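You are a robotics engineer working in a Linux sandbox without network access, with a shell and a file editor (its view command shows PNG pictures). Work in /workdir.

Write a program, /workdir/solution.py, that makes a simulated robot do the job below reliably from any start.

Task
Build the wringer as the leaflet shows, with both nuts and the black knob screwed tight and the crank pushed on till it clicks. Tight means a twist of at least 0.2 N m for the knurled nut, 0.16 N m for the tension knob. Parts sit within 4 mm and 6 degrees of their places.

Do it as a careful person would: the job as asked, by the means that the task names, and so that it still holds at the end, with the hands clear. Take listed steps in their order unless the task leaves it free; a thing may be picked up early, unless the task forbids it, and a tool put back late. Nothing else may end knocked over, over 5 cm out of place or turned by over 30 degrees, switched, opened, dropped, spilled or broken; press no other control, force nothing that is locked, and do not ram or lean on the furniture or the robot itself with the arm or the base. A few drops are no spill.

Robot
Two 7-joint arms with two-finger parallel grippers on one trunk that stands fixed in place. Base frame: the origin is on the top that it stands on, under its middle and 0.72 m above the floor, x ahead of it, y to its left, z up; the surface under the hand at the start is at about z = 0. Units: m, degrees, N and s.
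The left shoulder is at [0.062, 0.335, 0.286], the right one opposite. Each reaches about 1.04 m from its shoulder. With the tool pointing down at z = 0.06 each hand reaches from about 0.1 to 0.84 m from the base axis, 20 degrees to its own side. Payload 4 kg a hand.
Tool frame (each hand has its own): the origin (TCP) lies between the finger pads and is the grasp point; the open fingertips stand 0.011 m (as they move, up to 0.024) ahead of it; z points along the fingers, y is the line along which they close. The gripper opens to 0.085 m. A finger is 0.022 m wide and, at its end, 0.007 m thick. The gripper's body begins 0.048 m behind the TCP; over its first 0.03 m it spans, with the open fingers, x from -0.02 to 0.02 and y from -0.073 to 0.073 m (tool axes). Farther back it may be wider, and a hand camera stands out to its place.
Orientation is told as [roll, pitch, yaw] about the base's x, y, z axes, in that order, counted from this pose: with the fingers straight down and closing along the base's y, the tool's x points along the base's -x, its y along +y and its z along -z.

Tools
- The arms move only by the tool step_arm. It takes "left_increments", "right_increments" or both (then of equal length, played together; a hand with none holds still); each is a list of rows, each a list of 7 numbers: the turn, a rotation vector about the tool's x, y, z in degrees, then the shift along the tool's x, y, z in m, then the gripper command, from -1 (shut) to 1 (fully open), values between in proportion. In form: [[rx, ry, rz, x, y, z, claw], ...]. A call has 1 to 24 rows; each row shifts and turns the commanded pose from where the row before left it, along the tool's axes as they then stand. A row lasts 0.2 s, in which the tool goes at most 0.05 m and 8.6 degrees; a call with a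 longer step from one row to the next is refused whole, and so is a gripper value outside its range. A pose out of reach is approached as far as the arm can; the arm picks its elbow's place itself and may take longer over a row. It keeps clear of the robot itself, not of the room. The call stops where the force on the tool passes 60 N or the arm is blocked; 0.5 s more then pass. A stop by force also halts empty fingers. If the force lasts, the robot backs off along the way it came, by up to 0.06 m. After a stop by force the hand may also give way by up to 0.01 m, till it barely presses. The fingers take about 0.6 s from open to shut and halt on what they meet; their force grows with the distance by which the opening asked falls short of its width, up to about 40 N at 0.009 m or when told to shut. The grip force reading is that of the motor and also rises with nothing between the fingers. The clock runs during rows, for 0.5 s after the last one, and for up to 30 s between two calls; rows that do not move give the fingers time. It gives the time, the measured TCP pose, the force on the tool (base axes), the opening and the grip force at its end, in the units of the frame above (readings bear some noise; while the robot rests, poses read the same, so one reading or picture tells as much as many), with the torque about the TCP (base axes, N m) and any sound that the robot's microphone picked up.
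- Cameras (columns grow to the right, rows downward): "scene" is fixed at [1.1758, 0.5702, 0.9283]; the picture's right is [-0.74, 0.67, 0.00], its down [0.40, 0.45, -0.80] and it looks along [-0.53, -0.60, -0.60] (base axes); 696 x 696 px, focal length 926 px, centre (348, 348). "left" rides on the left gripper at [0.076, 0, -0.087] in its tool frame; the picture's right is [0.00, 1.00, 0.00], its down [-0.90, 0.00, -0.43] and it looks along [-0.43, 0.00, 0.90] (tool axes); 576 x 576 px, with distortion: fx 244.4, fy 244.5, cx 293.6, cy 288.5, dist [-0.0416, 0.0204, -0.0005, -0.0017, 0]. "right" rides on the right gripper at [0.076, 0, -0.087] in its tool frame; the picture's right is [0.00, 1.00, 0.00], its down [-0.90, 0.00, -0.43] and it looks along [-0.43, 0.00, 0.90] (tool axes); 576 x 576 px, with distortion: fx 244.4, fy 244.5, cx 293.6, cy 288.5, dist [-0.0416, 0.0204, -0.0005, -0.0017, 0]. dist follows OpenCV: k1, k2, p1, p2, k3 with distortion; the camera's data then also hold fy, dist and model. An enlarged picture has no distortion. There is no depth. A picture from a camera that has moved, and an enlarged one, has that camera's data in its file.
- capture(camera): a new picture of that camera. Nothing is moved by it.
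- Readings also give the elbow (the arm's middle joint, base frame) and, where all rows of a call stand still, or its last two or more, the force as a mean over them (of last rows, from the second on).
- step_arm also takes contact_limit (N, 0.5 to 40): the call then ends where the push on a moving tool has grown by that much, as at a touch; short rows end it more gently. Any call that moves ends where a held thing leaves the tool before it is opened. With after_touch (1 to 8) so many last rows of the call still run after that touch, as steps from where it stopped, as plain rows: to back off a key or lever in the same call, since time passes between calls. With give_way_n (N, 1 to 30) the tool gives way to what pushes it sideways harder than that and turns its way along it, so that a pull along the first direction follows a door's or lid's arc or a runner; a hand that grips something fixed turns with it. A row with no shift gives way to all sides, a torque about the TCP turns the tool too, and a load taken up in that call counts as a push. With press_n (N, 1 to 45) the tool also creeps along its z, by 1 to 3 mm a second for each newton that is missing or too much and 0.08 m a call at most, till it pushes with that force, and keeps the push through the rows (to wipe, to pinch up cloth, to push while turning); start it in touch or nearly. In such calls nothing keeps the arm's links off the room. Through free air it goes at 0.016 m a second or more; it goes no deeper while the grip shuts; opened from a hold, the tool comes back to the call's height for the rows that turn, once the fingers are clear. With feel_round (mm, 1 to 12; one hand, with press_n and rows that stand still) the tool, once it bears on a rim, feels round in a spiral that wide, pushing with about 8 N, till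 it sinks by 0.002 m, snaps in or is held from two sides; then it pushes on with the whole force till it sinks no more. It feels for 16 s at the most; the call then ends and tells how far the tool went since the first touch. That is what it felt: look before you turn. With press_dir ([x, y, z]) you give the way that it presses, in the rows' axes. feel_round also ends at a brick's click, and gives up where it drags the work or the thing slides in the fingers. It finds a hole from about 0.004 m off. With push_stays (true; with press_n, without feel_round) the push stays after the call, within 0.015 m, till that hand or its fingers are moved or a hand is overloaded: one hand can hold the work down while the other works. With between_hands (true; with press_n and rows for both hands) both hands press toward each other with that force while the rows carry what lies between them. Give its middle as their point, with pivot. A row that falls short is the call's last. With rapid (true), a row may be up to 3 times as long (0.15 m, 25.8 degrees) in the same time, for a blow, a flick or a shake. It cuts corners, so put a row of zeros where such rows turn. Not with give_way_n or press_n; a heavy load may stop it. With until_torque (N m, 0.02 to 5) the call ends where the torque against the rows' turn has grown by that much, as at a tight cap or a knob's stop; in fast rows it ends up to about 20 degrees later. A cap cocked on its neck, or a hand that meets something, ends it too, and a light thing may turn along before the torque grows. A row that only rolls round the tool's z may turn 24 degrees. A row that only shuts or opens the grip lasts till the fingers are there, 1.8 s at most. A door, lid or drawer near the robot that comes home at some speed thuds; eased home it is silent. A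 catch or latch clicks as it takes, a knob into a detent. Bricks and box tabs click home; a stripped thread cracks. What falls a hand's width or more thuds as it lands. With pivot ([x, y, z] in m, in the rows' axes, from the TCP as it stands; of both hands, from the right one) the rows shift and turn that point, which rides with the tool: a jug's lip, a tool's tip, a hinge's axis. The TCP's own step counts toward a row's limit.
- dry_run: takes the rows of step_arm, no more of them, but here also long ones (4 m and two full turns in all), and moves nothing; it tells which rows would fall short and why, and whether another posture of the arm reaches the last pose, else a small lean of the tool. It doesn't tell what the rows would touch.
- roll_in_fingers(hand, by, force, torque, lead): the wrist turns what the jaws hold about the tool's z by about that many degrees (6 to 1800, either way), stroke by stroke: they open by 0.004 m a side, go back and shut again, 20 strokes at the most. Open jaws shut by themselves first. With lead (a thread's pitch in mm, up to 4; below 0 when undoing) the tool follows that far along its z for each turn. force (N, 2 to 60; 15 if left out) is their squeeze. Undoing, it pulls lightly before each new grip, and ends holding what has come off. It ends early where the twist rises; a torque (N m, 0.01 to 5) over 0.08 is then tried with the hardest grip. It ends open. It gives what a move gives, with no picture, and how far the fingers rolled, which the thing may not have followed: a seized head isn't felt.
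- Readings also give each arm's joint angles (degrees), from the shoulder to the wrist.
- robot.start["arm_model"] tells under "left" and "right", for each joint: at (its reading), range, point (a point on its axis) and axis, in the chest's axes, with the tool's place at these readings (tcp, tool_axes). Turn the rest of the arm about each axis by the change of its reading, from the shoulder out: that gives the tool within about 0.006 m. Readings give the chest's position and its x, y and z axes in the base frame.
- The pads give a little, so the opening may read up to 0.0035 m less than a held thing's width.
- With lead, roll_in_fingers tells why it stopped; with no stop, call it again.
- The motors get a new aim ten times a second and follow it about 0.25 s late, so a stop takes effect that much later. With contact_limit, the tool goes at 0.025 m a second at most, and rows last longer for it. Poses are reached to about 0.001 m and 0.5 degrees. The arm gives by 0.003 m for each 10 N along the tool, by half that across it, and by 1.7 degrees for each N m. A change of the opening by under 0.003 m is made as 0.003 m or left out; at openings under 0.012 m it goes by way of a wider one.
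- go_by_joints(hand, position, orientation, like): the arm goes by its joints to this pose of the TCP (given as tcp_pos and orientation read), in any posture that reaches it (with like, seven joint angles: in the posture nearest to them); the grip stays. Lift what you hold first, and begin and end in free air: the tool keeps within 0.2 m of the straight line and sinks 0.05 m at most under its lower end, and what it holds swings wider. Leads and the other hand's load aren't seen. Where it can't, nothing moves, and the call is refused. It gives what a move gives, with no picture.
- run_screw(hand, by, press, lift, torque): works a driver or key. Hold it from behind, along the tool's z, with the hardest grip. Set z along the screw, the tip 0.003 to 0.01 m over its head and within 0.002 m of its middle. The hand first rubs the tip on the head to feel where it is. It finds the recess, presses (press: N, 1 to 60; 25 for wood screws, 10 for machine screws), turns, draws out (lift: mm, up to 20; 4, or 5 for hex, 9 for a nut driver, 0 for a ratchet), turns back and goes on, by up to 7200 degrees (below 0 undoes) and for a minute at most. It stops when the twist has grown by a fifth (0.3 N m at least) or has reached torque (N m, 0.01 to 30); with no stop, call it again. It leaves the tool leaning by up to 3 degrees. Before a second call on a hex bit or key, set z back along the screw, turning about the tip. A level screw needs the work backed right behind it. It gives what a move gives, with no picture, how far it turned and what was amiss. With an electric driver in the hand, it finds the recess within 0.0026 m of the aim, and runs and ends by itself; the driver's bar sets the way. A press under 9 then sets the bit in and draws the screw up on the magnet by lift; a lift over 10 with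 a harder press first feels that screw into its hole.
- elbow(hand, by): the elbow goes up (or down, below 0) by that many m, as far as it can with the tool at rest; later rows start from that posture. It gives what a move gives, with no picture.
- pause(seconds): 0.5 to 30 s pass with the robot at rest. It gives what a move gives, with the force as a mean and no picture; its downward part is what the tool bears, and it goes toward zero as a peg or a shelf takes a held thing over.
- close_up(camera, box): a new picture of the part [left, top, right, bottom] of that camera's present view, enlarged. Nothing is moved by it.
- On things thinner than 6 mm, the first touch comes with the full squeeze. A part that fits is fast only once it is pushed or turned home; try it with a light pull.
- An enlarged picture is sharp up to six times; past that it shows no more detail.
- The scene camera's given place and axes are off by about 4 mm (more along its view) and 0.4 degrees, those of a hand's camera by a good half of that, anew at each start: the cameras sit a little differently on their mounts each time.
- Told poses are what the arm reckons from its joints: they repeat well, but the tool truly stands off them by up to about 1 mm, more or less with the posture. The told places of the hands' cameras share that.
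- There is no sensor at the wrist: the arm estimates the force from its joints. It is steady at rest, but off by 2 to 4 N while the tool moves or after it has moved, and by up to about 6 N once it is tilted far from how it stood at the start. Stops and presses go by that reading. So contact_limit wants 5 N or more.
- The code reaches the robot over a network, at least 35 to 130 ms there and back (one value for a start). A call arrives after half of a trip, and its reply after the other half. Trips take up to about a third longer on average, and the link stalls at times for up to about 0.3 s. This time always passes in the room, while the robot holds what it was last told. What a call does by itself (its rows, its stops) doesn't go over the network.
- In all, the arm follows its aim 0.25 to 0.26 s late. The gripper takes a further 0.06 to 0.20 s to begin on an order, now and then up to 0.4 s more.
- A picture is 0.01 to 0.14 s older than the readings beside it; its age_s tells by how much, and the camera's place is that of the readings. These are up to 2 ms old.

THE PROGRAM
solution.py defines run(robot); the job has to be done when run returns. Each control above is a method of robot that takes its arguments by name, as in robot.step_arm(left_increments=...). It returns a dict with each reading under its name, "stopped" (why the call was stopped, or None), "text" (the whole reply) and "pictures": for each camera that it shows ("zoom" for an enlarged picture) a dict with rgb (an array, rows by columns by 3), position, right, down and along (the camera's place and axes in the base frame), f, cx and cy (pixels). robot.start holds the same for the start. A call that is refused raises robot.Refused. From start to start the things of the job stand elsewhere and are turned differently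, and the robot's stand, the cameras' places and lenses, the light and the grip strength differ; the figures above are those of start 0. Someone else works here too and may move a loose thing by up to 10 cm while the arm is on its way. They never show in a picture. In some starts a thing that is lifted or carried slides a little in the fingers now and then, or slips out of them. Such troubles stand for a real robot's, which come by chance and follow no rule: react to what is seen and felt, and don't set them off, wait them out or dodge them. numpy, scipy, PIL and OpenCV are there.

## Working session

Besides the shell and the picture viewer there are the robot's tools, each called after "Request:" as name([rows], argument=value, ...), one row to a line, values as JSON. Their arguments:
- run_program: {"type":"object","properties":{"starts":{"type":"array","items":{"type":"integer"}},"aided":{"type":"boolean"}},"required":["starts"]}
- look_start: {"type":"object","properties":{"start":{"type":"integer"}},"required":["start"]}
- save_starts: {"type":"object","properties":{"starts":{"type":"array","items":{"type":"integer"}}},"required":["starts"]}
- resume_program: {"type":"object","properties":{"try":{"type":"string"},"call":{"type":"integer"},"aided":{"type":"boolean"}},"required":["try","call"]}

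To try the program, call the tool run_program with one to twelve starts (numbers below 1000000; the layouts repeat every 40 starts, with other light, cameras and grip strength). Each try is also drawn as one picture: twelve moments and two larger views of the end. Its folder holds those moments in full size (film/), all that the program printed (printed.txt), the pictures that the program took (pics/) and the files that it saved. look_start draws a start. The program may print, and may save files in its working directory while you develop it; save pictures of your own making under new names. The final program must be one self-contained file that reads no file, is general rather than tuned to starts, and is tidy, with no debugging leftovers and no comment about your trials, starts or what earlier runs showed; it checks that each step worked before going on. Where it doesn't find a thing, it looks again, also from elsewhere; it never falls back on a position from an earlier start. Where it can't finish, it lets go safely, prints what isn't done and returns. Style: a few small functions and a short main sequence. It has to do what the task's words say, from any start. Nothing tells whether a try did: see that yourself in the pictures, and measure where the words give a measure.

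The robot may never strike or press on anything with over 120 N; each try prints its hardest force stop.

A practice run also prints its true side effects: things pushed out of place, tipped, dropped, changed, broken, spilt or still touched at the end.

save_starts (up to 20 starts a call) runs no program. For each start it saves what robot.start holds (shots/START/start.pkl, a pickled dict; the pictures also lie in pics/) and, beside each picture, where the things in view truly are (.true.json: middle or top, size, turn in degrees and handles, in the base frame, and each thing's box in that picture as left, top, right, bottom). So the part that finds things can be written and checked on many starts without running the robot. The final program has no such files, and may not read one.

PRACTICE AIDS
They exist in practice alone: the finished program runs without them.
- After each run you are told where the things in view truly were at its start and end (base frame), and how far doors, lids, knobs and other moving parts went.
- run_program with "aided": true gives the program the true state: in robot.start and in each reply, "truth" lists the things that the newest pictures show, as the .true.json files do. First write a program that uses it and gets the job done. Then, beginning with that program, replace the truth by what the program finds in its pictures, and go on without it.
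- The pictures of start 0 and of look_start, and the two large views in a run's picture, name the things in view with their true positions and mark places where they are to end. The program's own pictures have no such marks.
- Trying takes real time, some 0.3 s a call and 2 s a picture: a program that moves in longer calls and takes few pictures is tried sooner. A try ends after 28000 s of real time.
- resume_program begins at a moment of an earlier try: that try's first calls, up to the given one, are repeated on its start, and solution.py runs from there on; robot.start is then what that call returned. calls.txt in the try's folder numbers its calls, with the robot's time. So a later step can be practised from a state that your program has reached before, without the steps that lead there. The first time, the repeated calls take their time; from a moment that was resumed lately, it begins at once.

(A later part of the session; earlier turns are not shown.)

Request:
run_program(starts=[0,3,5,12,19,25,29,30,34,36], aided=true)

```text
start 0: the program ran to its end; ended at 1115 s after 450 calls; force stops 0; side effects: none; picture: runs/019_start0/film.png
truly, at the start (base frame, m): drip pan middle [0.379, 0.106, 0.02], turned -2.0 degrees; drive roller middle [0.491, -0.321, 0.03], turned 180.0 degrees; pressure roller middle [0.564, -0.33, 0.03], turned 180.0 degrees; bearing fork middle [0.4, -0.115, 0.039], turned 90.0 degrees; pressure block middle [0.48, -0.12, 0.032], turned 90.0 degrees; rubber buffer middle [0.578, -0.148, 0.017], turned 39.0 degrees; bearing fork middle [0.341, -0.119, 0.039], turned -105.0 degrees; pressure block middle [0.353, -0.065, 0.032], turned 17.0 degrees; rubber buffer middle [0.542, -0.078, 0.017], turned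 -110.0 degrees; pressure bar middle [0.435, -0.545, 0.021], turned 180.0 degrees; bridge plate middle [0.468, -0.776, 0.015], turned -177.0 degrees; feed board middle [0.435, -0.623, 0.021], turned 180.0 degrees; knurled nut middle [0.541, 0.113, 0.013], turned -2.0 degrees; knurled nut middle [0.607, -0.069, 0.009], turned 33.0 degrees; tension knob middle [0.53, 0.032, 0.027], turned 97.0 degrees; crank middle [0.311, -0.044, 0.049], turned -180.0 degrees
truly, at the end (base frame, m): drip pan middle [0.35, -0.331, 0.037], turned 90.0 degrees; drive roller middle [0.35, -0.32, 0.094], turned -180.0 degrees; pressure roller middle [0.351, -0.329, 0.135], turned -180.0 degrees; bearing fork middle [0.35, -0.455, 0.109], turned 90.0 degrees; pressure block middle [0.35, -0.454, 0.164], turned 90.0 degrees; rubber buffer middle [0.35, -0.454, 0.171], turned 30.0 degrees; bearing fork middle [0.35, -0.205, 0.109], turned -90.0 degrees; pressure block middle [0.35, -0.205, 0.164], turned 90.0 degrees; rubber buffer middle [0.349, -0.205, 0.171], turned -99.0 degrees; pressure bar middle [0.349, -0.329, 0.183], turned 90.0 degrees; bridge plate middle [0.351, -0.33, 0.206], turned -90.0 degrees; feed board middle [0.435, -0.623, 0.021], turned 180.0 degrees; knurled nut middle [0.327, -0.205, 0.22], turned 32.0 degrees; knurled nut middle [0.373, -0.455, 0.22], turned -8.0 degrees; tension knob middle [0.543, -0.028, 0.027], turned 10.0 degrees; crank middle [0.311, -0.044, 0.049], turned -180.0 degrees
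Trying again: the nut slipped out.
Stopped: the nut did not come tight. Not done: nut, knob, feed board, crank.

start 3: the program ran to its end; ended at 1470 s after 531 calls; force stops 0; side effects: none; picture: runs/019_start3/film.png
truly, at the start (base frame, m): drip pan middle [0.385, 0.055, 0.021], turned 180.0 degrees; drive roller middle [0.491, -0.321, 0.03], turned 180.0 degrees; pressure roller middle [0.564, -0.33, 0.03], turned 180.0 degrees; bearing fork middle [0.4, -0.115, 0.039], turned 90.0 degrees; pressure block middle [0.48, -0.12, 0.032], turned 90.0 degrees; rubber buffer middle [0.537, -0.116, 0.017], turned 111.0 degrees; bearing fork middle [0.332, -0.128, 0.039], turned 89.0 degrees; pressure block middle [0.594, -0.073, 0.032], turned 38.0 degrees; rubber buffer middle [0.58, -0.162, 0.017], turned 170.0 degrees; pressure bar middle [0.435, -0.545, 0.021], turned 180.0 degrees; bridge plate middle [0.41, -0.742, 0.024], turned 171.0 degrees; feed board middle [0.435, -0.623, 0.021], turned 180.0 degrees; knurled nut middle [0.609, -0.002, 0.013], turned -87.0 degrees; knurled nut middle [0.537, 0.023, 0.017], turned -79.0 degrees; tension knob middle [0.448, -0.01, 0.026], turned 144.0 degrees; crank middle [0.311, -0.044, 0.049], turned -180.0 degrees
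truly, at the end (base frame, m): drip pan middle [0.349, -0.331, 0.037], turned -90.0 degrees; drive roller middle [0.351, -0.323, 0.094], turned 180.0 degrees; pressure roller middle [0.349, -0.332, 0.135], turned 180.0 degrees; bearing fork middle [0.349, -0.456, 0.109], turned 90.0 degrees; pressure block middle [0.35, -0.456, 0.164], turned 90.0 degrees; rubber buffer middle [0.35, -0.456, 0.171], turned 88.0 degrees; bearing fork middle [0.35, -0.206, 0.109], turned 90.0 degrees; pressure block middle [0.351, -0.206, 0.164], turned 90.0 degrees; rubber buffer middle [0.351, -0.206, 0.171], turned 146.0 degrees; pressure bar middle [0.351, -0.331, 0.183], turned -90.0 degrees; bridge plate middle [0.351, -0.331, 0.206], turned -90.0 degrees; feed board middle [0.411, -0.33, 0.105], turned 90.0 degrees; knurled nut middle [0.327, -0.205, 0.22], turned 54.0 degrees; knurled nut middle [0.373, -0.455, 0.22], turned -141.0 degrees; tension knob middle [0.351, -0.331, 0.212], turned 106.0 degrees; crank middle [0.351, -0.15, 0.065], turned -7.0 degrees
Trying again: the knob is no longer where it was.
Trying again: the fingers did not close on the part.

start 5: the program ran to its end; ended at 1452 s after 537 calls; force stops 0; side effects: none; picture: runs/019_start5/film.png
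truly, at the start (base frame, m): drip pan middle [0.435, 0.105, 0.021], turned -180.0 degrees; drive roller middle [0.541, -0.271, 0.03], turned 180.0 degrees; pressure roller middle [0.614, -0.28, 0.03], turned 180.0 degrees; bearing fork middle [0.62, -0.007, 0.039], turned -57.0 degrees; pressure block middle [0.408, -0.025, 0.032], turned -107.0 degrees; rubber buffer middle [0.477, -0.017, 0.017], turned -43.0 degrees; bearing fork middle [0.44, -0.103, 0.039], turned -83.0 degrees; pressure block middle [0.53, -0.015, 0.032], turned 90.0 degrees; rubber buffer middle [0.622, -0.084, 0.017], turned 64.0 degrees; pressure bar middle [0.485, -0.495, 0.021], turned 180.0 degrees; bridge plate middle [0.485, -0.665, 0.024], turned -180.0 degrees; feed board middle [0.485, -0.573, 0.021], turned 180.0 degrees; knurled nut middle [0.461, 0.044, 0.017], turned -52.0 degrees; knurled nut middle [0.66, 0.061, 0.008], turned -18.0 degrees; tension knob middle [0.621, 0.146, 0.027], turned 165.0 degrees; crank middle [0.361, 0.006, 0.049], turned -180.0 degrees
truly, at the end (base frame, m): drip pan middle [0.401, -0.281, 0.037], turned -90.0 degrees; drive roller middle [0.4, -0.273, 0.094], turned 180.0 degrees; pressure roller middle [0.401, -0.282, 0.135], turned 180.0 degrees; bearing fork middle [0.4, -0.406, 0.109], turned -90.0 degrees; pressure block middle [0.4, -0.156, 0.164], turned -90.0 degrees; rubber buffer middle [0.399, -0.407, 0.171], turned -84.0 degrees; bearing fork middle [0.401, -0.155, 0.109], turned -90.0 degrees; pressure block middle [0.399, -0.406, 0.164], turned 90.0 degrees; rubber buffer middle [0.399, -0.156, 0.171], turned 38.0 degrees; pressure bar middle [0.399, -0.28, 0.183], turned -90.0 degrees; bridge plate middle [0.401, -0.281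, 0.206], turned -90.0 degrees; feed board middle [0.461, -0.281, 0.105], turned -90.0 degrees; knurled nut middle [0.423, -0.406, 0.22], turned -133.0 degrees; knurled nut middle [0.377, -0.155, 0.22], turned -4.0 degrees; tension knob middle [0.401, -0.281, 0.212], turned -179.0 degrees; crank middle [0.402, -0.1, 0.065], turned -1.0 degrees
Trying again: the drip pan slipped out.

start 12: the program ran to its end; ended at 510 s after 366 calls; force stops 0; side effects: none; picture: runs/019_start12/film.png
truly, at the start (base frame, m): drip pan middle [0.435, 0.005, 0.021], turned 180.0 degrees; drive roller middle [0.541, -0.371, 0.03], turned 180.0 degrees; pressure roller middle [0.614, -0.38, 0.03], turned 180.0 degrees; bearing fork middle [0.627, -0.13, 0.039], turned -57.0 degrees; pressure block middle [0.517, -0.157, 0.032], turned -75.0 degrees; rubber buffer middle [0.436, -0.136, 0.017], turned 95.0 degrees; bearing fork middle [0.382, -0.178, 0.039], turned 151.0 degrees; pressure block middle [0.53, -0.115, 0.032], turned 90.0 degrees; rubber buffer middle [0.662, -0.186, 0.01], turned -91.0 degrees; pressure bar middle [0.485, -0.595, 0.021], turned 180.0 degrees; bridge plate middle [0.478, -0.821, 0.019], turned -164.0 degrees; feed board middle [0.485, -0.673, 0.021], turned 180.0 degrees; knurled nut middle [0.575, 0.06, 0.009], turned -76.0 degrees; knurled nut middle [0.653, -0.008, 0.012], turned -47.0 degrees; tension knob middle [0.553, -0.055, 0.036], turned 90.0 degrees; crank middle [0.361, -0.094, 0.049], turned -180.0 degrees
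truly, at the end (base frame, m): drip pan middle [0.4, -0.38, 0.037], turned 89.0 degrees; drive roller middle [0.4, -0.373, 0.094], turned 180.0 degrees; pressure roller middle [0.401, -0.38, 0.136], turned 0.0 degrees; bearing fork middle [0.4, -0.506, 0.109], turned -90.0 degrees; pressure block middle [0.4, -0.506, 0.164], turned -90.0 degrees; rubber buffer middle [0.4, -0.506, 0.172], turned 66.0 degrees; bearing fork middle [0.4, -0.255, 0.109], turned 90.0 degrees; pressure block middle [0.4, -0.255, 0.164], turned 90.0 degrees; rubber buffer middle [0.662, -0.186, 0.01], turned -91.0 degrees; pressure bar middle [0.485, -0.595, 0.021], turned 180.0 degrees; bridge plate middle [0.478, -0.821, 0.018], turned -164.0 degrees; feed board middle [0.485, -0.673, 0.021], turned 180.0 degrees; knurled nut middle [0.575, 0.06, 0.009], turned -76.0 degrees; knurled nut middle [0.653, -0.008, 0.011], turned -46.0 degrees; tension knob middle [0.553, -0.055, 0.036], turned 90.0 degrees; crank middle [0.361, -0.094, 0.049], turned -180.0 degrees
Trying again: there is no way to grip the buffer.
Trying again: there is no way to grip the buffer.
Trying again: there is no way to grip the buffer.
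Trying again: there is no way to grip the buffer.
Trying again: there is no way to grip the buffer.
Trying again: there is no way to grip the buffer.
Trying again: there is no way to grip the buffer.
Trying again: there is no way to grip the buffer.
Trying again: there is no way to grip the buffer.
Trying again: there is no way to grip the buffer.
Trying again: there is no way to grip the buffer.
Trying again: there is no way to grip the buffer.
Stopped: the buffer could not be fitted. Not done: buffer, bar, bridge, nut, nut, knob, feed board, crank.

start 19: the program ran to its end; ended at 639 s after 435 calls; force stops 0; side effects: none; picture: runs/019_start19/film.png
truly, at the start (base frame, m): drip pan middle [0.344, 0.113, 0.018], turned 178.0 degrees; drive roller middle [0.491, -0.321, 0.03], turned 180.0 degrees; pressure roller middle [0.564, -0.33, 0.03], turned 180.0 degrees; bearing fork middle [0.368, -0.078, 0.039], turned 170.0 degrees; pressure block middle [0.435, -0.092, 0.032], turned 178.0 degrees; rubber buffer middle [0.393, -0.139, 0.017], turned 95.0 degrees; bearing fork middle [0.325, -0.138, 0.039], turned 130.0 degrees; pressure block middle [0.634, -0.138, 0.011], turned -169.0 degrees; rubber buffer middle [0.535, -0.065, 0.017], turned 45.0 degrees; pressure bar middle [0.435, -0.545, 0.021], turned 180.0 degrees; bridge plate middle [0.439, -0.751, 0.022], turned 7.0 degrees; feed board middle [0.435, -0.623, 0.021], turned 180.0 degrees; knurled nut middle [0.572, 0.096, 0.017], turned -36.0 degrees; knurled nut middle [0.581, -0.033, 0.017], turned 38.0 degrees; tension knob middle [0.409, 0.03, 0.026], turned -79.0 degrees; crank middle [0.311, -0.044, 0.049], turned -180.0 degrees
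truly, at the end (base frame, m): drip pan middle [0.349, -0.33, 0.037], turned 90.0 degrees; drive roller middle [0.35, -0.322, 0.094], turned 180.0 degrees; pressure roller middle [0.351, -0.33, 0.136], turned 180.0 degrees; bearing fork middle [0.35, -0.455, 0.109], turned 90.0 degrees; pressure block middle [0.349, -0.455, 0.164], turned 90.0 degrees; rubber buffer middle [0.393, -0.139, 0.017], turned 95.0 degrees; bearing fork middle [0.35, -0.204, 0.109], turned 90.0 degrees; pressure block middle [0.545, -0.16, 0.02], turned 6.0 degrees; rubber buffer middle [0.535, -0.065, 0.017], turned 45.0 degrees; pressure bar middle [0.435, -0.545, 0.021], turned 180.0 degrees; bridge plate middle [0.439, -0.752, 0.022], turned 6.0 degrees; feed board middle [0.435, -0.623, 0.021], turned 180.0 degrees; knurled nut middle [0.572, 0.096, 0.017], turned -36.0 degrees; knurled nut middle [0.581, -0.033, 0.017], turned 38.0 degrees; tension knob middle [0.408, 0.046, 0.027], turned 9.0 degrees; crank middle [0.311, -0.044, 0.049], turned -180.0 degrees
Stopped: the block could not be fitted. Not done: block, buffer, buffer, bar, bridge, nut, nut, knob, feed board, crank.

start 25: the program ran to its end; ended at 518 s after 391 calls; force stops 0; side effects: none; picture: runs/019_start25/film.png
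truly, at the start (base frame, m): drip pan middle [0.435, 0.105, 0.021], turned 180.0 degrees; drive roller middle [0.541, -0.271, 0.03], turned 180.0 degrees; pressure roller middle [0.614, -0.28, 0.03], turned 180.0 degrees; bearing fork middle [0.45, -0.065, 0.039], turned 90.0 degrees; pressure block middle [0.56, -0.087, 0.032], turned -70.0 degrees; rubber buffer middle [0.663, -0.066, 0.011], turned -84.0 degrees; bearing fork middle [0.365, -0.096, 0.039], turned -109.0 degrees; pressure block middle [0.507, -0.014, 0.032], turned -83.0 degrees; rubber buffer middle [0.402, -0.027, 0.017], turned 42.0 degrees; pressure bar middle [0.485, -0.495, 0.021], turned 180.0 degrees; bridge plate middle [0.485, -0.665, 0.024], turned 180.0 degrees; feed board middle [0.485, -0.573, 0.021], turned 180.0 degrees; knurled nut middle [0.511, 0.161, 0.009], turned 178.0 degrees; knurled nut middle [0.636, 0.143, 0.017], turned 1.0 degrees; tension knob middle [0.586, 0.011, 0.027], turned 80.0 degrees; crank middle [0.361, 0.006, 0.049], turned -180.0 degrees
truly, at the end (base frame, m): drip pan middle [0.399, -0.28, 0.037], turned -90.0 degrees; drive roller middle [0.399, -0.27, 0.094], turned 180.0 degrees; pressure roller middle [0.4, -0.279, 0.136], turned 180.0 degrees; bearing fork middle [0.399, -0.405, 0.109], turned 90.0 degrees; pressure block middle [0.399, -0.405, 0.164], turned -90.0 degrees; rubber buffer middle [0.663, -0.066, 0.011], turned -84.0 degrees; bearing fork middle [0.4, -0.155, 0.109], turned 90.0 degrees; pressure block middle [0.4, -0.155, 0.164], turned -90.0 degrees; rubber buffer middle [0.398, -0.404, 0.171], turned 32.0 degrees; pressure bar middle [0.485, -0.495, 0.021], turned 180.0 degrees; bridge plate middle [0.485, -0.665, 0.024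], turned 180.0 degrees; feed board middle [0.485, -0.573, 0.021], turned 180.0 degrees; knurled nut middle [0.511, 0.161, 0.009], turned 178.0 degrees; knurled nut middle [0.636, 0.143, 0.017], turned 1.0 degrees; tension knob middle [0.587, -0.003, 0.027], turned -8.0 degrees; crank middle [0.361, 0.006, 0.049], turned -180.0 degrees
Trying again: the drip pan is not in its seat.
Trying again: there is no way to grip the buffer.
Trying again: there is no way to grip the buffer.
Trying again: there is no way to grip the buffer.
Trying again: there is no way to grip the buffer.
Trying again: there is no way to grip the buffer.
Trying again: there is no way to grip the buffer.
Trying again: there is no way to grip the buffer.
Trying again: there is no way to grip the buffer.
Trying again: there is no way to grip the buffer.
Trying again: there is no way to grip the buffer.
Trying again: there is no way to grip the buffer.
Trying again: there is no way to grip the buffer.
Stopped: the buffer could not be fitted. Not done: buffer, bar, bridge, nut, nut, knob, feed board, crank.

start 29: the program ran to its end; ended at 641 s after 441 calls; force stops 0; side effects: none; picture: runs/019_start29/film.png
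truly, at the start (base frame, m): drip pan middle [0.316, 0.113, 0.02], turned 79.0 degrees; drive roller middle [0.391, -0.321, 0.03], turned 180.0 degrees; pressure roller middle [0.464, -0.33, 0.03], turned 180.0 degrees; bearing fork middle [0.297, -0.134, 0.039], turned -114.0 degrees; pressure block middle [0.533, -0.138, 0.011], turned -27.0 degrees; rubber buffer middle [0.303, -0.078, 0.017], turned -95.0 degrees; bearing fork middle [0.386, -0.117, 0.039], turned -83.0 degrees; pressure block middle [0.38, -0.065, 0.032], turned 90.0 degrees; rubber buffer middle [0.466, -0.051, 0.017], turned -79.0 degrees; pressure bar middle [0.335, -0.545, 0.021], turned 180.0 degrees; bridge plate middle [0.335, -0.715, 0.024], turned 180.0 degrees; feed board middle [0.335, -0.623, 0.021], turned 180.0 degrees; knurled nut middle [0.438, 0.032, 0.017], turned 53.0 degrees; knurled nut middle [0.438, 0.097, 0.017], turned -14.0 degrees; tension knob middle [0.515, 0.099, 0.018], turned -60.0 degrees; crank middle [0.211, -0.044, 0.049], turned -180.0 degrees
truly, at the end (base frame, m): drip pan middle [0.25, -0.329, 0.037], turned 90.0 degrees; drive roller middle [0.249, -0.32, 0.094], turned 180.0 degrees; pressure roller middle [0.25, -0.329, 0.136], turned 180.0 degrees; bearing fork middle [0.25, -0.205, 0.109], turned 90.0 degrees; pressure block middle [0.323, 0.051, 0.02], turned -175.0 degrees; rubber buffer middle [0.303, -0.078, 0.017], turned -95.0 degrees; bearing fork middle [0.25, -0.455, 0.109], turned -90.0 degrees; pressure block middle [0.249, -0.456, 0.164], turned 90.0 degrees; rubber buffer middle [0.466, -0.051, 0.017], turned -79.0 degrees; pressure bar middle [0.335, -0.545, 0.021], turned 180.0 degrees; bridge plate middle [0.335, -0.715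, 0.024], turned 180.0 degrees; feed board middle [0.335, -0.623, 0.021], turned 180.0 degrees; knurled nut middle [0.438, 0.032, 0.017], turned 53.0 degrees; knurled nut middle [0.438, 0.097, 0.017], turned -14.0 degrees; tension knob middle [0.515, 0.099, 0.018], turned -60.0 degrees; crank middle [0.211, -0.044, 0.049], turned -180.0 degrees
Stopped: the block could not be fitted. Not done: block, buffer, buffer, bar, bridge, nut, nut, knob, feed board, crank.

start 30: the program ran to its end; ended at 483 s after 330 calls; force stops 0; side effects: none; picture: runs/019_start30/film.png
truly, at the start (base frame, m): drip pan middle [0.388, 0.136, 0.021], turned -166.0 degrees; drive roller middle [0.541, -0.271, 0.03], turned 180.0 degrees; pressure roller middle [0.614, -0.28, 0.03], turned 180.0 degrees; bearing fork middle [0.45, -0.065, 0.039], turned 90.0 degrees; pressure block middle [0.53, -0.07, 0.032], turned 90.0 degrees; rubber buffer middle [0.666, -0.05, 0.011], turned 81.0 degrees; bearing fork middle [0.461, -0.005, 0.039], turned -126.0 degrees; pressure block middle [0.594, -0.042, 0.032], turned -117.0 degrees; rubber buffer middle [0.38, -0.102, 0.017], turned 141.0 degrees; pressure bar middle [0.485, -0.495, 0.021], turned 180.0 degrees; bridge plate middle [0.466, -0.673, 0.024], turned -9.0 degrees; feed board middle [0.485, -0.573, 0.021], turned 180.0 degrees; knurled nut middle [0.443, 0.052, 0.017], turned 160.0 degrees; knurled nut middle [0.537, 0.071, 0.017], turned -106.0 degrees; tension knob middle [0.656, 0.03, 0.018], turned -163.0 degrees; crank middle [0.361, 0.006, 0.049], turned -180.0 degrees
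truly, at the end (base frame, m): drip pan middle [0.401, -0.279, 0.037], turned -90.0 degrees; drive roller middle [0.541, -0.271, 0.03], turned 180.0 degrees; pressure roller middle [0.614, -0.28, 0.03], turned 180.0 degrees; bearing fork middle [0.4, -0.405, 0.109], turned 90.0 degrees; pressure block middle [0.53, -0.07, 0.032], turned 90.0 degrees; rubber buffer middle [0.666, -0.05, 0.011], turned 81.0 degrees; bearing fork middle [0.46, -0.02, 0.02], turned 10.0 degrees; pressure block middle [0.594, -0.042, 0.032], turned -117.0 degrees; rubber buffer middle [0.38, -0.102, 0.017], turned 141.0 degrees; pressure bar middle [0.485, -0.495, 0.021], turned 180.0 degrees; bridge plate middle [0.466, -0.673, 0.024], turned -9.0 degrees; feed board middle [0.485, -0.573, 0.021], turned 180.0 degrees; knurled nut middle [0.443, 0.052, 0.017], turned 160.0 degrees; knurled nut middle [0.537, 0.071, 0.017], turned -106.0 degrees; tension knob middle [0.656, 0.03, 0.018], turned -163.0 degrees; crank middle [0.361, 0.006, 0.049], turned -180.0 degrees
Trying again: the fork slipped out.
Stopped: the fork could not be fitted. Not done: fork, drive roller, pressure roller, block, block, buffer, buffer, bar, bridge, nut, nut, knob, feed board, crank.

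start 34: the program ran to its end; ended at 609 s after 430 calls; force stops 0; side effects: none; picture: runs/019_start34/film.png
truly, at the start (base frame, m): drip pan middle [0.24, 0.118, 0.021], turned 6.0 degrees; drive roller middle [0.441, -0.271, 0.03], turned 180.0 degrees; pressure roller middle [0.514, -0.28, 0.03], turned 180.0 degrees; bearing fork middle [0.389, -0.08, 0.039], turned 125.0 degrees; pressure block middle [0.587, -0.011, 0.011], turned 0.0 degrees; rubber buffer middle [0.51, -0.056, 0.017], turned 91.0 degrees; bearing fork middle [0.31, -0.004, 0.039], turned -55.0 degrees; pressure block middle [0.43, -0.015, 0.032], turned 90.0 degrees; rubber buffer middle [0.479, -0.016, 0.017], turned 12.0 degrees; pressure bar middle [0.385, -0.495, 0.021], turned 180.0 degrees; bridge plate middle [0.354, -0.719, 0.017], turned 2.0 degrees; feed board middle [0.385, -0.573, 0.021], turned 180.0 degrees; knurled nut middle [0.426, 0.09, 0.017], turned -37.0 degrees; knurled nut middle [0.555, 0.105, 0.011], turned 100.0 degrees; tension knob middle [0.499, 0.23, 0.018], turned -100.0 degrees; crank middle [0.261, 0.006, 0.049], turned -180.0 degrees
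truly, at the end (base frame, m): drip pan middle [0.301, -0.281, 0.037], turned 90.0 degrees; drive roller middle [0.3, -0.271, 0.094], turned 180.0 degrees; pressure roller middle [0.301, -0.281, 0.136], turned 180.0 degrees; bearing fork middle [0.3, -0.405, 0.109], turned 90.0 degrees; pressure block middle [0.33, 0.101, 0.02], turned -176.0 degrees; rubber buffer middle [0.51, -0.056, 0.017], turned 91.0 degrees; bearing fork middle [0.3, -0.154, 0.109], turned -90.0 degrees; pressure block middle [0.3, -0.405, 0.164], turned 90.0 degrees; rubber buffer middle [0.479, -0.016, 0.017], turned 12.0 degrees; pressure bar middle [0.385, -0.495, 0.021], turned 180.0 degrees; bridge plate middle [0.355, -0.72, 0.017], turned 1.0 degrees; feed board middle [0.385, -0.573, 0.021], turned 180.0 degrees; knurled nut middle [0.426, 0.09, 0.017], turned -37.0 degrees; knurled nut middle [0.555, 0.105, 0.011], turned 100.0 degrees; tension knob middle [0.499, 0.23, 0.018], turned -100.0 degrees; crank middle [0.261, 0.006, 0.049], turned -180.0 degrees
Stopped: the block could not be fitted. Not done: block, buffer, buffer, bar, bridge, nut, nut, knob, feed board, crank.

start 36: the program ran to its end; ended at 1436 s after 545 calls; force stops 0; side effects: none; picture: runs/019_start36/film.png
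truly, at the start (base frame, m): drip pan middle [0.435, 0.105, 0.021], turned 180.0 degrees; drive roller middle [0.541, -0.271, 0.03], turned 180.0 degrees; pressure roller middle [0.614, -0.28, 0.03], turned 180.0 degrees; bearing fork middle [0.466, -0.049, 0.039], turned 76.0 degrees; pressure block middle [0.398, -0.086, 0.032], turned 4.0 degrees; rubber buffer middle [0.582, -0.061, 0.017], turned -148.0 degrees; bearing fork middle [0.425, 0.002, 0.039], turned -67.0 degrees; pressure block middle [0.574, -0.006, 0.032], turned 63.0 degrees; rubber buffer middle [0.655, -0.022, 0.013], turned -178.0 degrees; pressure bar middle [0.485, -0.495, 0.021], turned 180.0 degrees; bridge plate middle [0.534, -0.707, 0.02], turned 6.0 degrees; feed board middle [0.485, -0.573, 0.021], turned 180.0 degrees; knurled nut middle [0.564, 0.121, 0.017], turned -167.0 degrees; knurled nut middle [0.627, 0.164, 0.008], turned -172.0 degrees; tension knob middle [0.483, 0.031, 0.026], turned 89.0 degrees; crank middle [0.361, 0.006, 0.049], turned -180.0 degrees
truly, at the end (base frame, m): drip pan middle [0.399, -0.279, 0.037], turned -90.0 degrees; drive roller middle [0.4, -0.273, 0.094], turned 180.0 degrees; pressure roller middle [0.401, -0.282, 0.135], turned 180.0 degrees; bearing fork middle [0.4, -0.156, 0.109], turned 90.0 degrees; pressure block middle [0.4, -0.155, 0.164], turned -90.0 degrees; rubber buffer middle [0.399, -0.406, 0.171], turned -179.0 degrees; bearing fork middle [0.4, -0.406, 0.109], turned -90.0 degrees; pressure block middle [0.399, -0.406, 0.164], turned 90.0 degrees; rubber buffer middle [0.399, -0.155, 0.171], turned 107.0 degrees; pressure bar middle [0.399, -0.279, 0.183], turned -90.0 degrees; bridge plate middle [0.4, -0.28, 0.206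], turned -90.0 degrees; feed board middle [0.461, -0.28, 0.105], turned -90.0 degrees; knurled nut middle [0.423, -0.405, 0.22], turned 108.0 degrees; knurled nut middle [0.377, -0.155, 0.22], turned 108.0 degrees; tension knob middle [0.4, -0.28, 0.212], turned -178.0 degrees; crank middle [0.4, -0.1, 0.065], turned -177.0 degrees
Trying again: the knob is no longer where it was.
```

```bash
cd /workdir
L(){ grep -v '^   \[\|^   look' runs/019_start$1/log.txt; }; L 0 | awk '/== STEP 11/{f=1} f' | cut -c1-220;  awk '/== STEP 12/{f=1} f' runs/019_start0/log.txt | grep roll_ | cut -c1-300
```

```text
== STEP 11 nut call 340 wall 903 cpu 42
  choose (4.1s) nut cost 1.2 seats True w 27 open 44 lean 16/0 part [605.6 -67.6   1. ] [13.1  9.7 55. ] goal [  23. -125.  219.] [  0.   0. 165.]
    shaken 0.88->0.88/42
  inspect (0.1s) [606.1 -67.9   0.7] [ 6.7  4.8 54.6] err[ 0.2  1.1 -0.9] tilt 8.2/12
  choose (4.4s) nut cost 1.7 seats True w 27 open 44 lean 13/5 part [606.1 -67.9   0.7] [ 6.7  4.8 54.6] goal [  23. -125.  219.] [  0.   0. 165.]
  take (0.0s) held-vs-plan [-0.5  0.  -0. ] [ 0.1 -0.1  0.1]
    shaken 0.84->0.84/21
  track_frame (0.0s) 0.64/21 [ 349.6 -329.7   -0.1] [-0.   0.   0.4]
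  sight (0.1s) held change (tool axes) [-1.2 -0.   0.8] [ 0.2 -1.9 -0.1] seated [ 376.2 -455.2  251. ] [179.7   3.1 -14.7] err[-1.1  0.6 -2. ] tilt 1.9/4
  slide_in (0.0s) SHORT -1.2 off [-0.7 -0.  -1.2]
  deliver (0.1s) 
  seen_near (0.0s) nut 0.83/22 OFF 2.7 vs seat [ 0.5  0.2 -1.9] [0.5 3.3 0.5] err[-0.5  0.5 -1.5] tilt 3.3/0
  is_seated (0.0s) 
  seen_near (0.1s) nut 0.84/22 OFF 2.7 vs seat [ 0.3  0.4 -2. ] [-0.3  3.1 -0.8] err[-0.4  0.3 -1.6] tilt 3.1/0
  screw_down (0.5s) 
== STEP 12 nut call 368 wall 1490 cpu 51
  choose (2.4s) nut cost 26.8 seats False w 27 open 44 lean 0/0 part [540.7 107.5  11.9] [ 2.9 90.  90.8] goal [  52.4 -388.4   22.6] [ -21.   -90.  -129.4]
    shaken 0.83->0.83/45
  inspect (0.1s) [540.  106.5  12.9] [-158.6   90.   -70.3] err[-0.7  1.  -0.1] tilt 90.0/90
  choose (2.4s) nut cost 26.8 seats False w 27 open 44 lean 0/0 part [540.  106.5  12.9] [-158.6   90.   -70.3] goal [  52.4 -388.4   22.6] [ -21.   -90.  -129.4]
  take (0.0s) held-vs-plan [-0.2 -0.   0. ] [-0.   0.1 -0.2]
  deliver MISHAP: the nut slipped out
  is_seated (0.0s) 
  find (0.8s) nut 0.76/39 [539.4 159.4  -6.3] [ -0.   0. 172.] err[ 0.4  1.4 -6.8] tilt 0.0/180
  look_for (1.2s) 
  choose (4.1s) nut cost 2.9 seats True w 27 open 44 lean 0/0 part [539.4 159.4  -6.3] [ -0.   0. 172.] goal [-23. 125. 219.] [   0.    0. -150.]
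    shaken 0.79->0.79/42
  inspect (0.2s) [538.9 158.7  -4.9] [  0.    0.  -25.2] err[-0.1  0.7 -5.4] tilt 0.0/180
  choose (2.4s) nut cost 1.2 seats True w 27 open 44 lean 0/0 part [538.9 158.7  -4.9] [  0.    0.  -25.2] goal [-23. 125. 219.] [   0.    0. -150.]
  take (0.0s) held-vs-plan [ 0.2  0.1 -0.4] [0.2 0.1 0.3]
    shaken 0.74->0.74/17
  track_frame (0.0s) 0.60/13 [ 350.7 -329.9   -0.3] [-0.  -0.   0.3]
  sight (0.1s) held change (tool axes) [-0.1 -0.1 -0.5] [ 0.9  0.3 -0.1] seated [ 326.8 -204.6  249.1] [178.9   0.4  30.5] err[ 0.5  0.8 -4.5] tilt 0.9/179
  slide_in (0.0s) SHORT -4.0 off [ 0.3  0.3 -4. ]
  deliver (0.1s) 
  seen_near (0.0s) nut 0.79/21 OFF 3.1 vs seat [-1.4 -0.6 -2.7] [-0.3  1.5  0.9] err[ 0.7  1.2 -2.6] tilt 1.5/180
  is_seated (0.0s) 
  track_frame (0.1s) 0.59/31 [ 350.5 -328.8   -0.1] [-0.   0.   0.2]
    shaken 0.81->0.81/35
    shaken 0.80->0.80/35
    shaken 0.80->0.80/35
    shaken 0.80->0.80/35
    shaken 0.80->0.80/35
  seen_near (0.4s) nut 0.81/35 OFF 5.8 vs seat [ 0.4 -0.1 -5.5] [-0.5 -1.   3.6] err[-0.2  1.  -5.1] tilt 1.1/180
  track_frame (0.1s) 0.62/34 [ 350.9 -328.7   -0. ] [ 0.  -0.   0.2]
    shaken 0.82->0.82/36
    shaken 0.80->0.80/36
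    shaken 0.80->0.80/36
    shaken 0.81->0.81/36
    shaken 0.80->0.80/36
  seen_near (0.4s) nut 0.82/36 OFF 5.2 vs seat [ 0.5 -0.1 -4.9] [-0.7 -1.2  3.6] err[ 0.1  1.  -4.4] tilt 1.4/180
  track_frame (0.1s) 0.61/34 [ 350.8 -329.     0.2] [ 0.  -0.   0.1]
    shaken 0.82->0.82/35
    shaken 0.81->0.81/35
    shaken 0.82->0.82/35
    shaken 0.81->0.81/35
    shaken 0.83->0.83/35
  seen_near (0.4s) nut 0.83/35 OFF 5.4 vs seat [ 0.5 -0.  -5.2] [-0.9 -0.5 50.3] err[ 0.1  0.8 -4.5] tilt 1.1/180
  screw_down MISHAP: the nut did not come tight
END wall 2376 cpu 69
   [410] 864.7 roll_ r {'by': 1800, 'lead': 1, 'torque': 0.32} p[ 326.7 -204.7  247.1] o[-0.2, 0.4, 50.1] F[0.7, -0.6, 0.3] w38.8 j[  20    3   -6  116    1   62 -156]   fingers rolled: 880.0 | strokes: 6
   [411] 936.5 roll_ r {'by': 1800, 'lead': 1, 'torque': 0.32} p[ 327.5 -204.8  244.8] o[0.6, 0.8, 50.1] F[-0.1, -0.6, -0.9] w39.2 j[  19    4   -6  115    0   62 -155]   fingers rolled: 900.0 | strokes: 6
   [412] 985.3 roll_ r {'by': 1800, 'lead': 1, 'torque': 0.32} p[ 327.6 -204.7  243.7] o[0.0, -0.7, -164.9] F[1.1, -0.5, -0.1] w39.2 j[ 13   4 -13 115   1  62 -11] STOP the twist at the wrist rose to the torque asked for  fingers rolled: 373.0 | strokes: 5
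   [413] 996.4 roll_ r {'by': 1800, 'lead': 1, 'torque': 0.32} p[ 327.6 -204.6  243.6] o[0.1, -0.7, -165.5] F[-0.1, 0.3, 0.6] w39.2 j[ 13   4 -13 115   1  62 -11] STOP the twist at the wrist rose to the torque asked for  fingers rolled: 1.0 | strokes: 2
   [425] 1024.5 roll_ r {'by': 1800, 'lead': 1, 'torque': 0.32} p[ 327.4 -204.7  239.2] o[0.1, -0.3, -162.5] F[0.1, -0.7, 0.1] w39.9 j[  8   4 -18 116   2  60  -9] STOP the twist at the wrist rose to the torque asked for  fingers rolled: 2.0 | strokes: 2
   [426] 1046.8 roll_ r {'by': 1800, 'lead': 1, 'torque': 0.32} p[ 326.7 -204.4  238.5] o[0.2, 0.0, 133.7] F[1.2, 0.3, 0.1] w39.2 j[ 11   4 -14 116   1  60 -73] STOP the twist at the wrist rose to the torque asked for  fingers rolled: 57.0 | strokes: 4
   [438] 1086.4 roll_ r {'by': 1800, 'lead': 1, 'torque': 0.32} p[ 327.  -204.2  238.9] o[0.4, 0.1, 134.9] F[-0.2, 0.1, 1.2] w39.9 j[  4   4 -22 116   2  60 -73] STOP the twist at the wrist rose to the torque asked for  fingers rolled: 58.0 | strokes: 4
   [439] 1097.8 roll_ r {'by': 1800, 'lead': 1, 'torque': 0.32} p[ 326.7 -204.   238.7] o[0.3, 0.1, 133.5] F[0.6, -0.9, 0.2] w39.2 j[  5   4 -22 116   2  60 -74] STOP the twist at the wrist rose to the torque asked for  fingers rolled: 1.0 | strokes: 2
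```

```bash
cd /workdir && L(){ grep -v '^   \[\|^   look' runs/019_start$1/log.txt; }; L 19 | awk '/== STEP 6/{f=1} f' | grep 'choose\|inspect\|sight\|slide' | head -16 | cut -c1-220; echo; L 30 | awk '/== STEP [12]/{f=1} f' | grep 'STEP\|choose\|inspect\|MISH\|find' | head -22 | cut -c1-220;  L 25 | awk '/== STEP 0/{f=1} /== STEP 1/{f=0} f' | cut -c1-200; L 25 | tail -4 | cut -c1-200
```

```text
  choose (1.1s) block cost 39.5 seats False w 42 open 59 lean 0/0 part [ 612.7 -130.1   10.9] [ -90.     0.  -110.6] goal [175.4 158.9  19.8] [ 90.  -0. 120.]
  inspect (0.2s) [ 612.  -129.9   10.8] [ -90.     0.  -110.5] err[-0.9  0.3 -0.2] tilt 90.0/90
  choose (1.1s) block cost 39.5 seats False w 42 open 59 lean 0/0 part [ 612.  -129.9   10.8] [ -90.     0.  -110.5] goal [175.4 158.9  19.8] [ 90.  -0. 120.]
  sight (0.6s) held change (tool axes) [ 0.2 -0.1 -0. ] [-0.2 -0.6  0. ] seated [ 530.  -168.2   39.3] [179.7  -0.9  30.1] err[-0.4  0.1  0.1] tilt 90.5/90
  slide_in (0.0s) SHORT -0.4 off [ 0.1  0.5 -0.4]
  choose (0.9s) block cost 39.5 seats False w 42 open 59 lean 0/0 part [ 520.5 -173.4   19.8] [ 89.8   0.3 120.5] goal [180.1 161.6  19.6] [ 90.    0.  119.7]
  inspect (0.2s) [ 520.5 -173.2   20.1] [ 90.    0.  120.5] err[-0.1  0.2  0.1] tilt 90.0/90
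  choose (1.0s) block cost 39.5 seats False w 42 open 59 lean 0/0 part [ 520.5 -173.2   20.1] [ 90.    0.  120.5] goal [180.1 161.6  19.6] [ 90.    0.  119.7]
  sight (0.2s) held change (tool axes) [ 0.1 -0.1  0.5] [ 0.2 -0.4  0.1] seated [ 534.4 -164.    37.5] [179.8  -0.7  29.7] err[-0.1 -0.2 -0.1] tilt 90.4/90
  slide_in (0.0s) SHORT 0.7 off [1.2 0.8 0.7]
  choose (1.0s) block cost 39.5 seats False w 42 open 59 lean 0/0 part [ 526.1 -168.6   19.9] [ 89.8   0.1 119.9] goal [180.3 160.   20.3] [ 90.   -0.  119.8]
  inspect (0.2s) [ 525.8 -168.3   20.4] [ 90.   -0.  119.8] err[-0.7 -0.2  0.4] tilt 90.0/90
  choose (1.0s) block cost 39.5 seats False w 42 open 59 lean 0/0 part [ 525.8 -168.3   20.4] [ 90.   -0.  119.8] goal [180.3 160.   20.3] [ 90.   -0.  119.8]
  sight (0.2s) held change (tool axes) [-0.1 -0.1  0.6] [ 0.1 -0.4 -0. ] seated [ 534.8 -166.    39.7] [-179.8   -0.3   29.8] err[ 0.   0.3 -0.5] tilt 90.4/90
  slide_in (0.0s) SHORT -0.0 off [ 0.3 -0.1 -0. ]
  choose (1.0s) block cost 39.5 seats False w 42 open 59 lean 0/0 part [ 525.5 -171.4   20. ] [ 89.8   0.1 119.8] goal [180.1 160.3  20.3] [ 90.  -0. 120.]

== STEP 1 fork call 68 wall 205 cpu 30
  choose (0.1s) fork cost 0.2 seats True w 22 open 39 lean 5/5 part [452.5 -64.8   8.3] [ 0.  -0.  -0.3] goal [  -0. -125.   79.] [0. 0. 0.]
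  inspect (0.2s) [451.9 -65.1   9.5] [ 0.  -0.   0.1] err[ 1.9 -0.1  0.5] tilt 0.0/0
  choose (0.0s) fork cost 0.2 seats True w 22 open 39 lean 5/5 part [451.9 -65.1   9.5] [ 0.  -0.   0.1] goal [  -0. -125.   79.] [0. 0. 0.]
== STEP 2 fork call 87 wall 274 cpu 31
  choose (0.1s) fork cost 0.3 seats True w 22 open 39 lean 5/5 part [463.5  -4.8   8.4] [  0.   -0.  -36.3] goal [ -0. 125.  79.] [0. 0. 0.]
  inspect (0.2s) [463.4  -5.8  10. ] [  0.3  -0.2 -36.2] err[ 2.2 -0.9  1. ] tilt 0.4/0
  choose (0.1s) fork cost 0.3 seats True w 22 open 39 lean 5/5 part [463.4  -5.8  10. ] [  0.3  -0.2 -36.2] goal [ -0. 125.  79.] [0. 0. 0.]
  deliver MISHAP: the fork slipped out
  find (0.7s) fork 0.81/62 [461.7 -86.9  19. ] [-69.    0.  179.8] err[ 2.6  0.1 -0.3] tilt 69.0/69
  choose (0.9s) fork cost 40.1 seats False w 42 open 59 lean 21/0 part [461.7 -86.9  19. ] [-69.    0.  179.8] goal [ 84.8 275.9  20. ] [ 90.    0.  -59.7]
  inspect (0.2s) [460.2 -86.8  19. ] [-69.1   0.3 179.9] err[ 1.1  0.1 -0.4] tilt 69.1/69
  choose (0.9s) fork cost 40.1 seats False w 42 open 59 lean 21/0 part [460.2 -86.8  19. ] [-69.1   0.3 179.9] goal [ 84.8 275.9  20. ] [ 90.    0.  -59.7]
  choose (0.7s) fork cost 39.5 seats False w 42 open 59 lean 0/0 part [488.3  -6.5  20. ] [ 90.   -0.1 -61. ] goal [ 85.4 278.4  19.9] [ 90.   -0.  -58.6]
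  inspect (0.2s) [489.1  -6.1  19.5] [ 90.   0. -61.] err[ 1.9  0.4 -0.5] tilt 90.0/90
  choose (0.7s) fork cost 39.5 seats False w 42 open 59 lean 0/0 part [489.1  -6.1  19.5] [ 90.   0. -61.] goal [ 85.4 278.4  19.9] [ 90.   -0.  -58.6]
  choose (0.7s) fork cost 39.5 seats False w 42 open 59 lean 1/0 part [488.7  -3.4  20.7] [ 90.7   0.2 -60.1] goal [ 85.9 278.9  20. ] [ 90.    0.  -58.7]
  inspect (0.2s) [489.9  -3.2  19.7] [ 90.    0.  -60.2] err[ 1.8 -0.1 -0.3] tilt 90.0/90
  choose (0.7s) fork cost 39.5 seats False w 42 open 59 lean 0/0 part [489.9  -3.2  19.7] [ 90.    0.  -60.2] goal [ 85.9 278.9  20. ] [ 90.    0.  -58.7]
  choose (0.7s) fork cost 39.5 seats False w 42 open 59 lean 0/0 part [486.9  -5.2  19.7] [ 89.9  -0.  -59.9] goal [ 86.5 278.9  20.1] [ 90.    0.  -58.8]
  inspect (0.2s) [487.9  -4.7  19.5] [ 90.   0. -60.] err[ 1.9  0.3 -0.5] tilt 90.0/90
  choose (0.7s) fork cost 39.5 seats False w 42 open 59 lean 0/0 part [487.9  -4.7  19.5] [ 90.   0. -60.] goal [ 86.5 278.9  20.1] [ 90.    0.  -58.8]
== STEP 0 drip pan call 38 wall 139 cpu 30
  choose (0.1s) drip pan cost 0.3 seats True w 58 open 75 lean 0/0 part [434.5 104.9  11.2] [ -0.    0.  -90.2] goal [ 0.  0. 25.] [0. 0. 0.]
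    shaken 0.72->0.72/50
  inspect (0.5s) [434.9 105.    7.4] [ -0.    0.  -90.2] err[-0.1  0.  -1.6] tilt 0.0/0
  choose (0.0s) drip pan cost 0.3 seats True w 58 open 75 lean 0/0 part [434.9 105.    7.4] [ -0.    0.  -90.2] goal [ 0.  0. 25.] [0. 0. 0.]
  take (0.0s) held-vs-plan [-0.5 -0.1  0.9] [-0.3 -0.1 -0.2]
    shaken 0.68->0.71/19
  track_frame (0.0s) 0.55/21 [ 398.8 -281.2    0.8] [-0.   0.  -0.3]
  sight (0.3s) held change (tool axes) [ 0.5 -0.4  2.5] [-0.4  1.1  0.5] seated [ 399.4 -280.9   55.8] [-179.3    1.    90.1] err[-0.5 -0.4 -3.8] tilt 1.0/0
  slide_in (0.0s) SHORT -2.9 off [-0.1 -0.1 -2.9]
  deliver (0.3s) 
  track_frame (0.1s) 0.61/87 [ 399.2 -278.7   -0. ] [ 0.   0.  -0.2]
    shaken 0.73->0.73/44
  seen_near (0.5s) drip pan 0.73/44 OFF 4.5 vs seat [-0.9 -0.7 -2.9] [0.7 0.7 0.3] err[-0.5  1.4 -2.9] tilt 1.0/0
  is_seated MISHAP: the drip pan is not in its seat
  choose (0.0s) drip pan cost 0.5 seats True w 58 open 75 lean 1/0 part [ 398.4 -279.4   22.1] [0.7 0.7 0.1] goal [ 0.  0. 25.] [0. 0. 0.]
    shaken 0.64->0.65/50
  inspect (2.2s) [ 398.3 -280.6   24. ] [ 0.  -0.  -0.3] err[-0.7  0.4 -1. ] tilt 0.0/0
  choose (0.0s) drip pan cost 0.4 seats True w 58 open 75 lean 0/0 part [ 398.3 -280.6   24. ] [ 0.  -0.  -0.3] goal [ 0.  0. 25.] [0. 0. 0.]
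  take (0.0s) held-vs-plan [-0.2  0.2  0.4] [ 0.5 -0.1  0.2]
    shaken 0.66->0.69/19
  track_frame (0.0s) 0.56/20 [ 399.  -279.8    1. ] [ 0.  -0.  -0.3]
  sight (0.4s) held change (tool axes) [ 0.3 -0.5  3.3] [-0.3  1.2  0.3] seated [ 399.4 -279.4   56.2] [179.8   1.1  90.2] err[-0.3 -0.2 -4.7] tilt 1.4/0
  slide_in (0.0s) SHORT -3.5 off [ 0.6 -0.1 -3.5]
  deliver (0.4s) 
  track_frame (0.1s) 0.59/87 [ 399.1 -278.7    0.8] [ 0.   0.  -0.2]
    shaken 0.79->0.79/44
  seen_near (0.7s) drip pan 0.79/44 OFF 2.8 vs seat [-0.5  0.5 -1.8] [0.3 0.9 0.6] err[-1.2  1.7 -1. ] tilt 0.9/0
  is_seated (0.7s) 
  find (0.5s) buffer 0.94/30 [654.5 -65.6  10.7] [ 2.5 90.   8.6] err[-0.6  1.3 -0.3] tilt 90.0/90
  look_for (0.8s) 
  choose MISHAP: there is no way to grip the buffer
END wall 955 cpu 71
```

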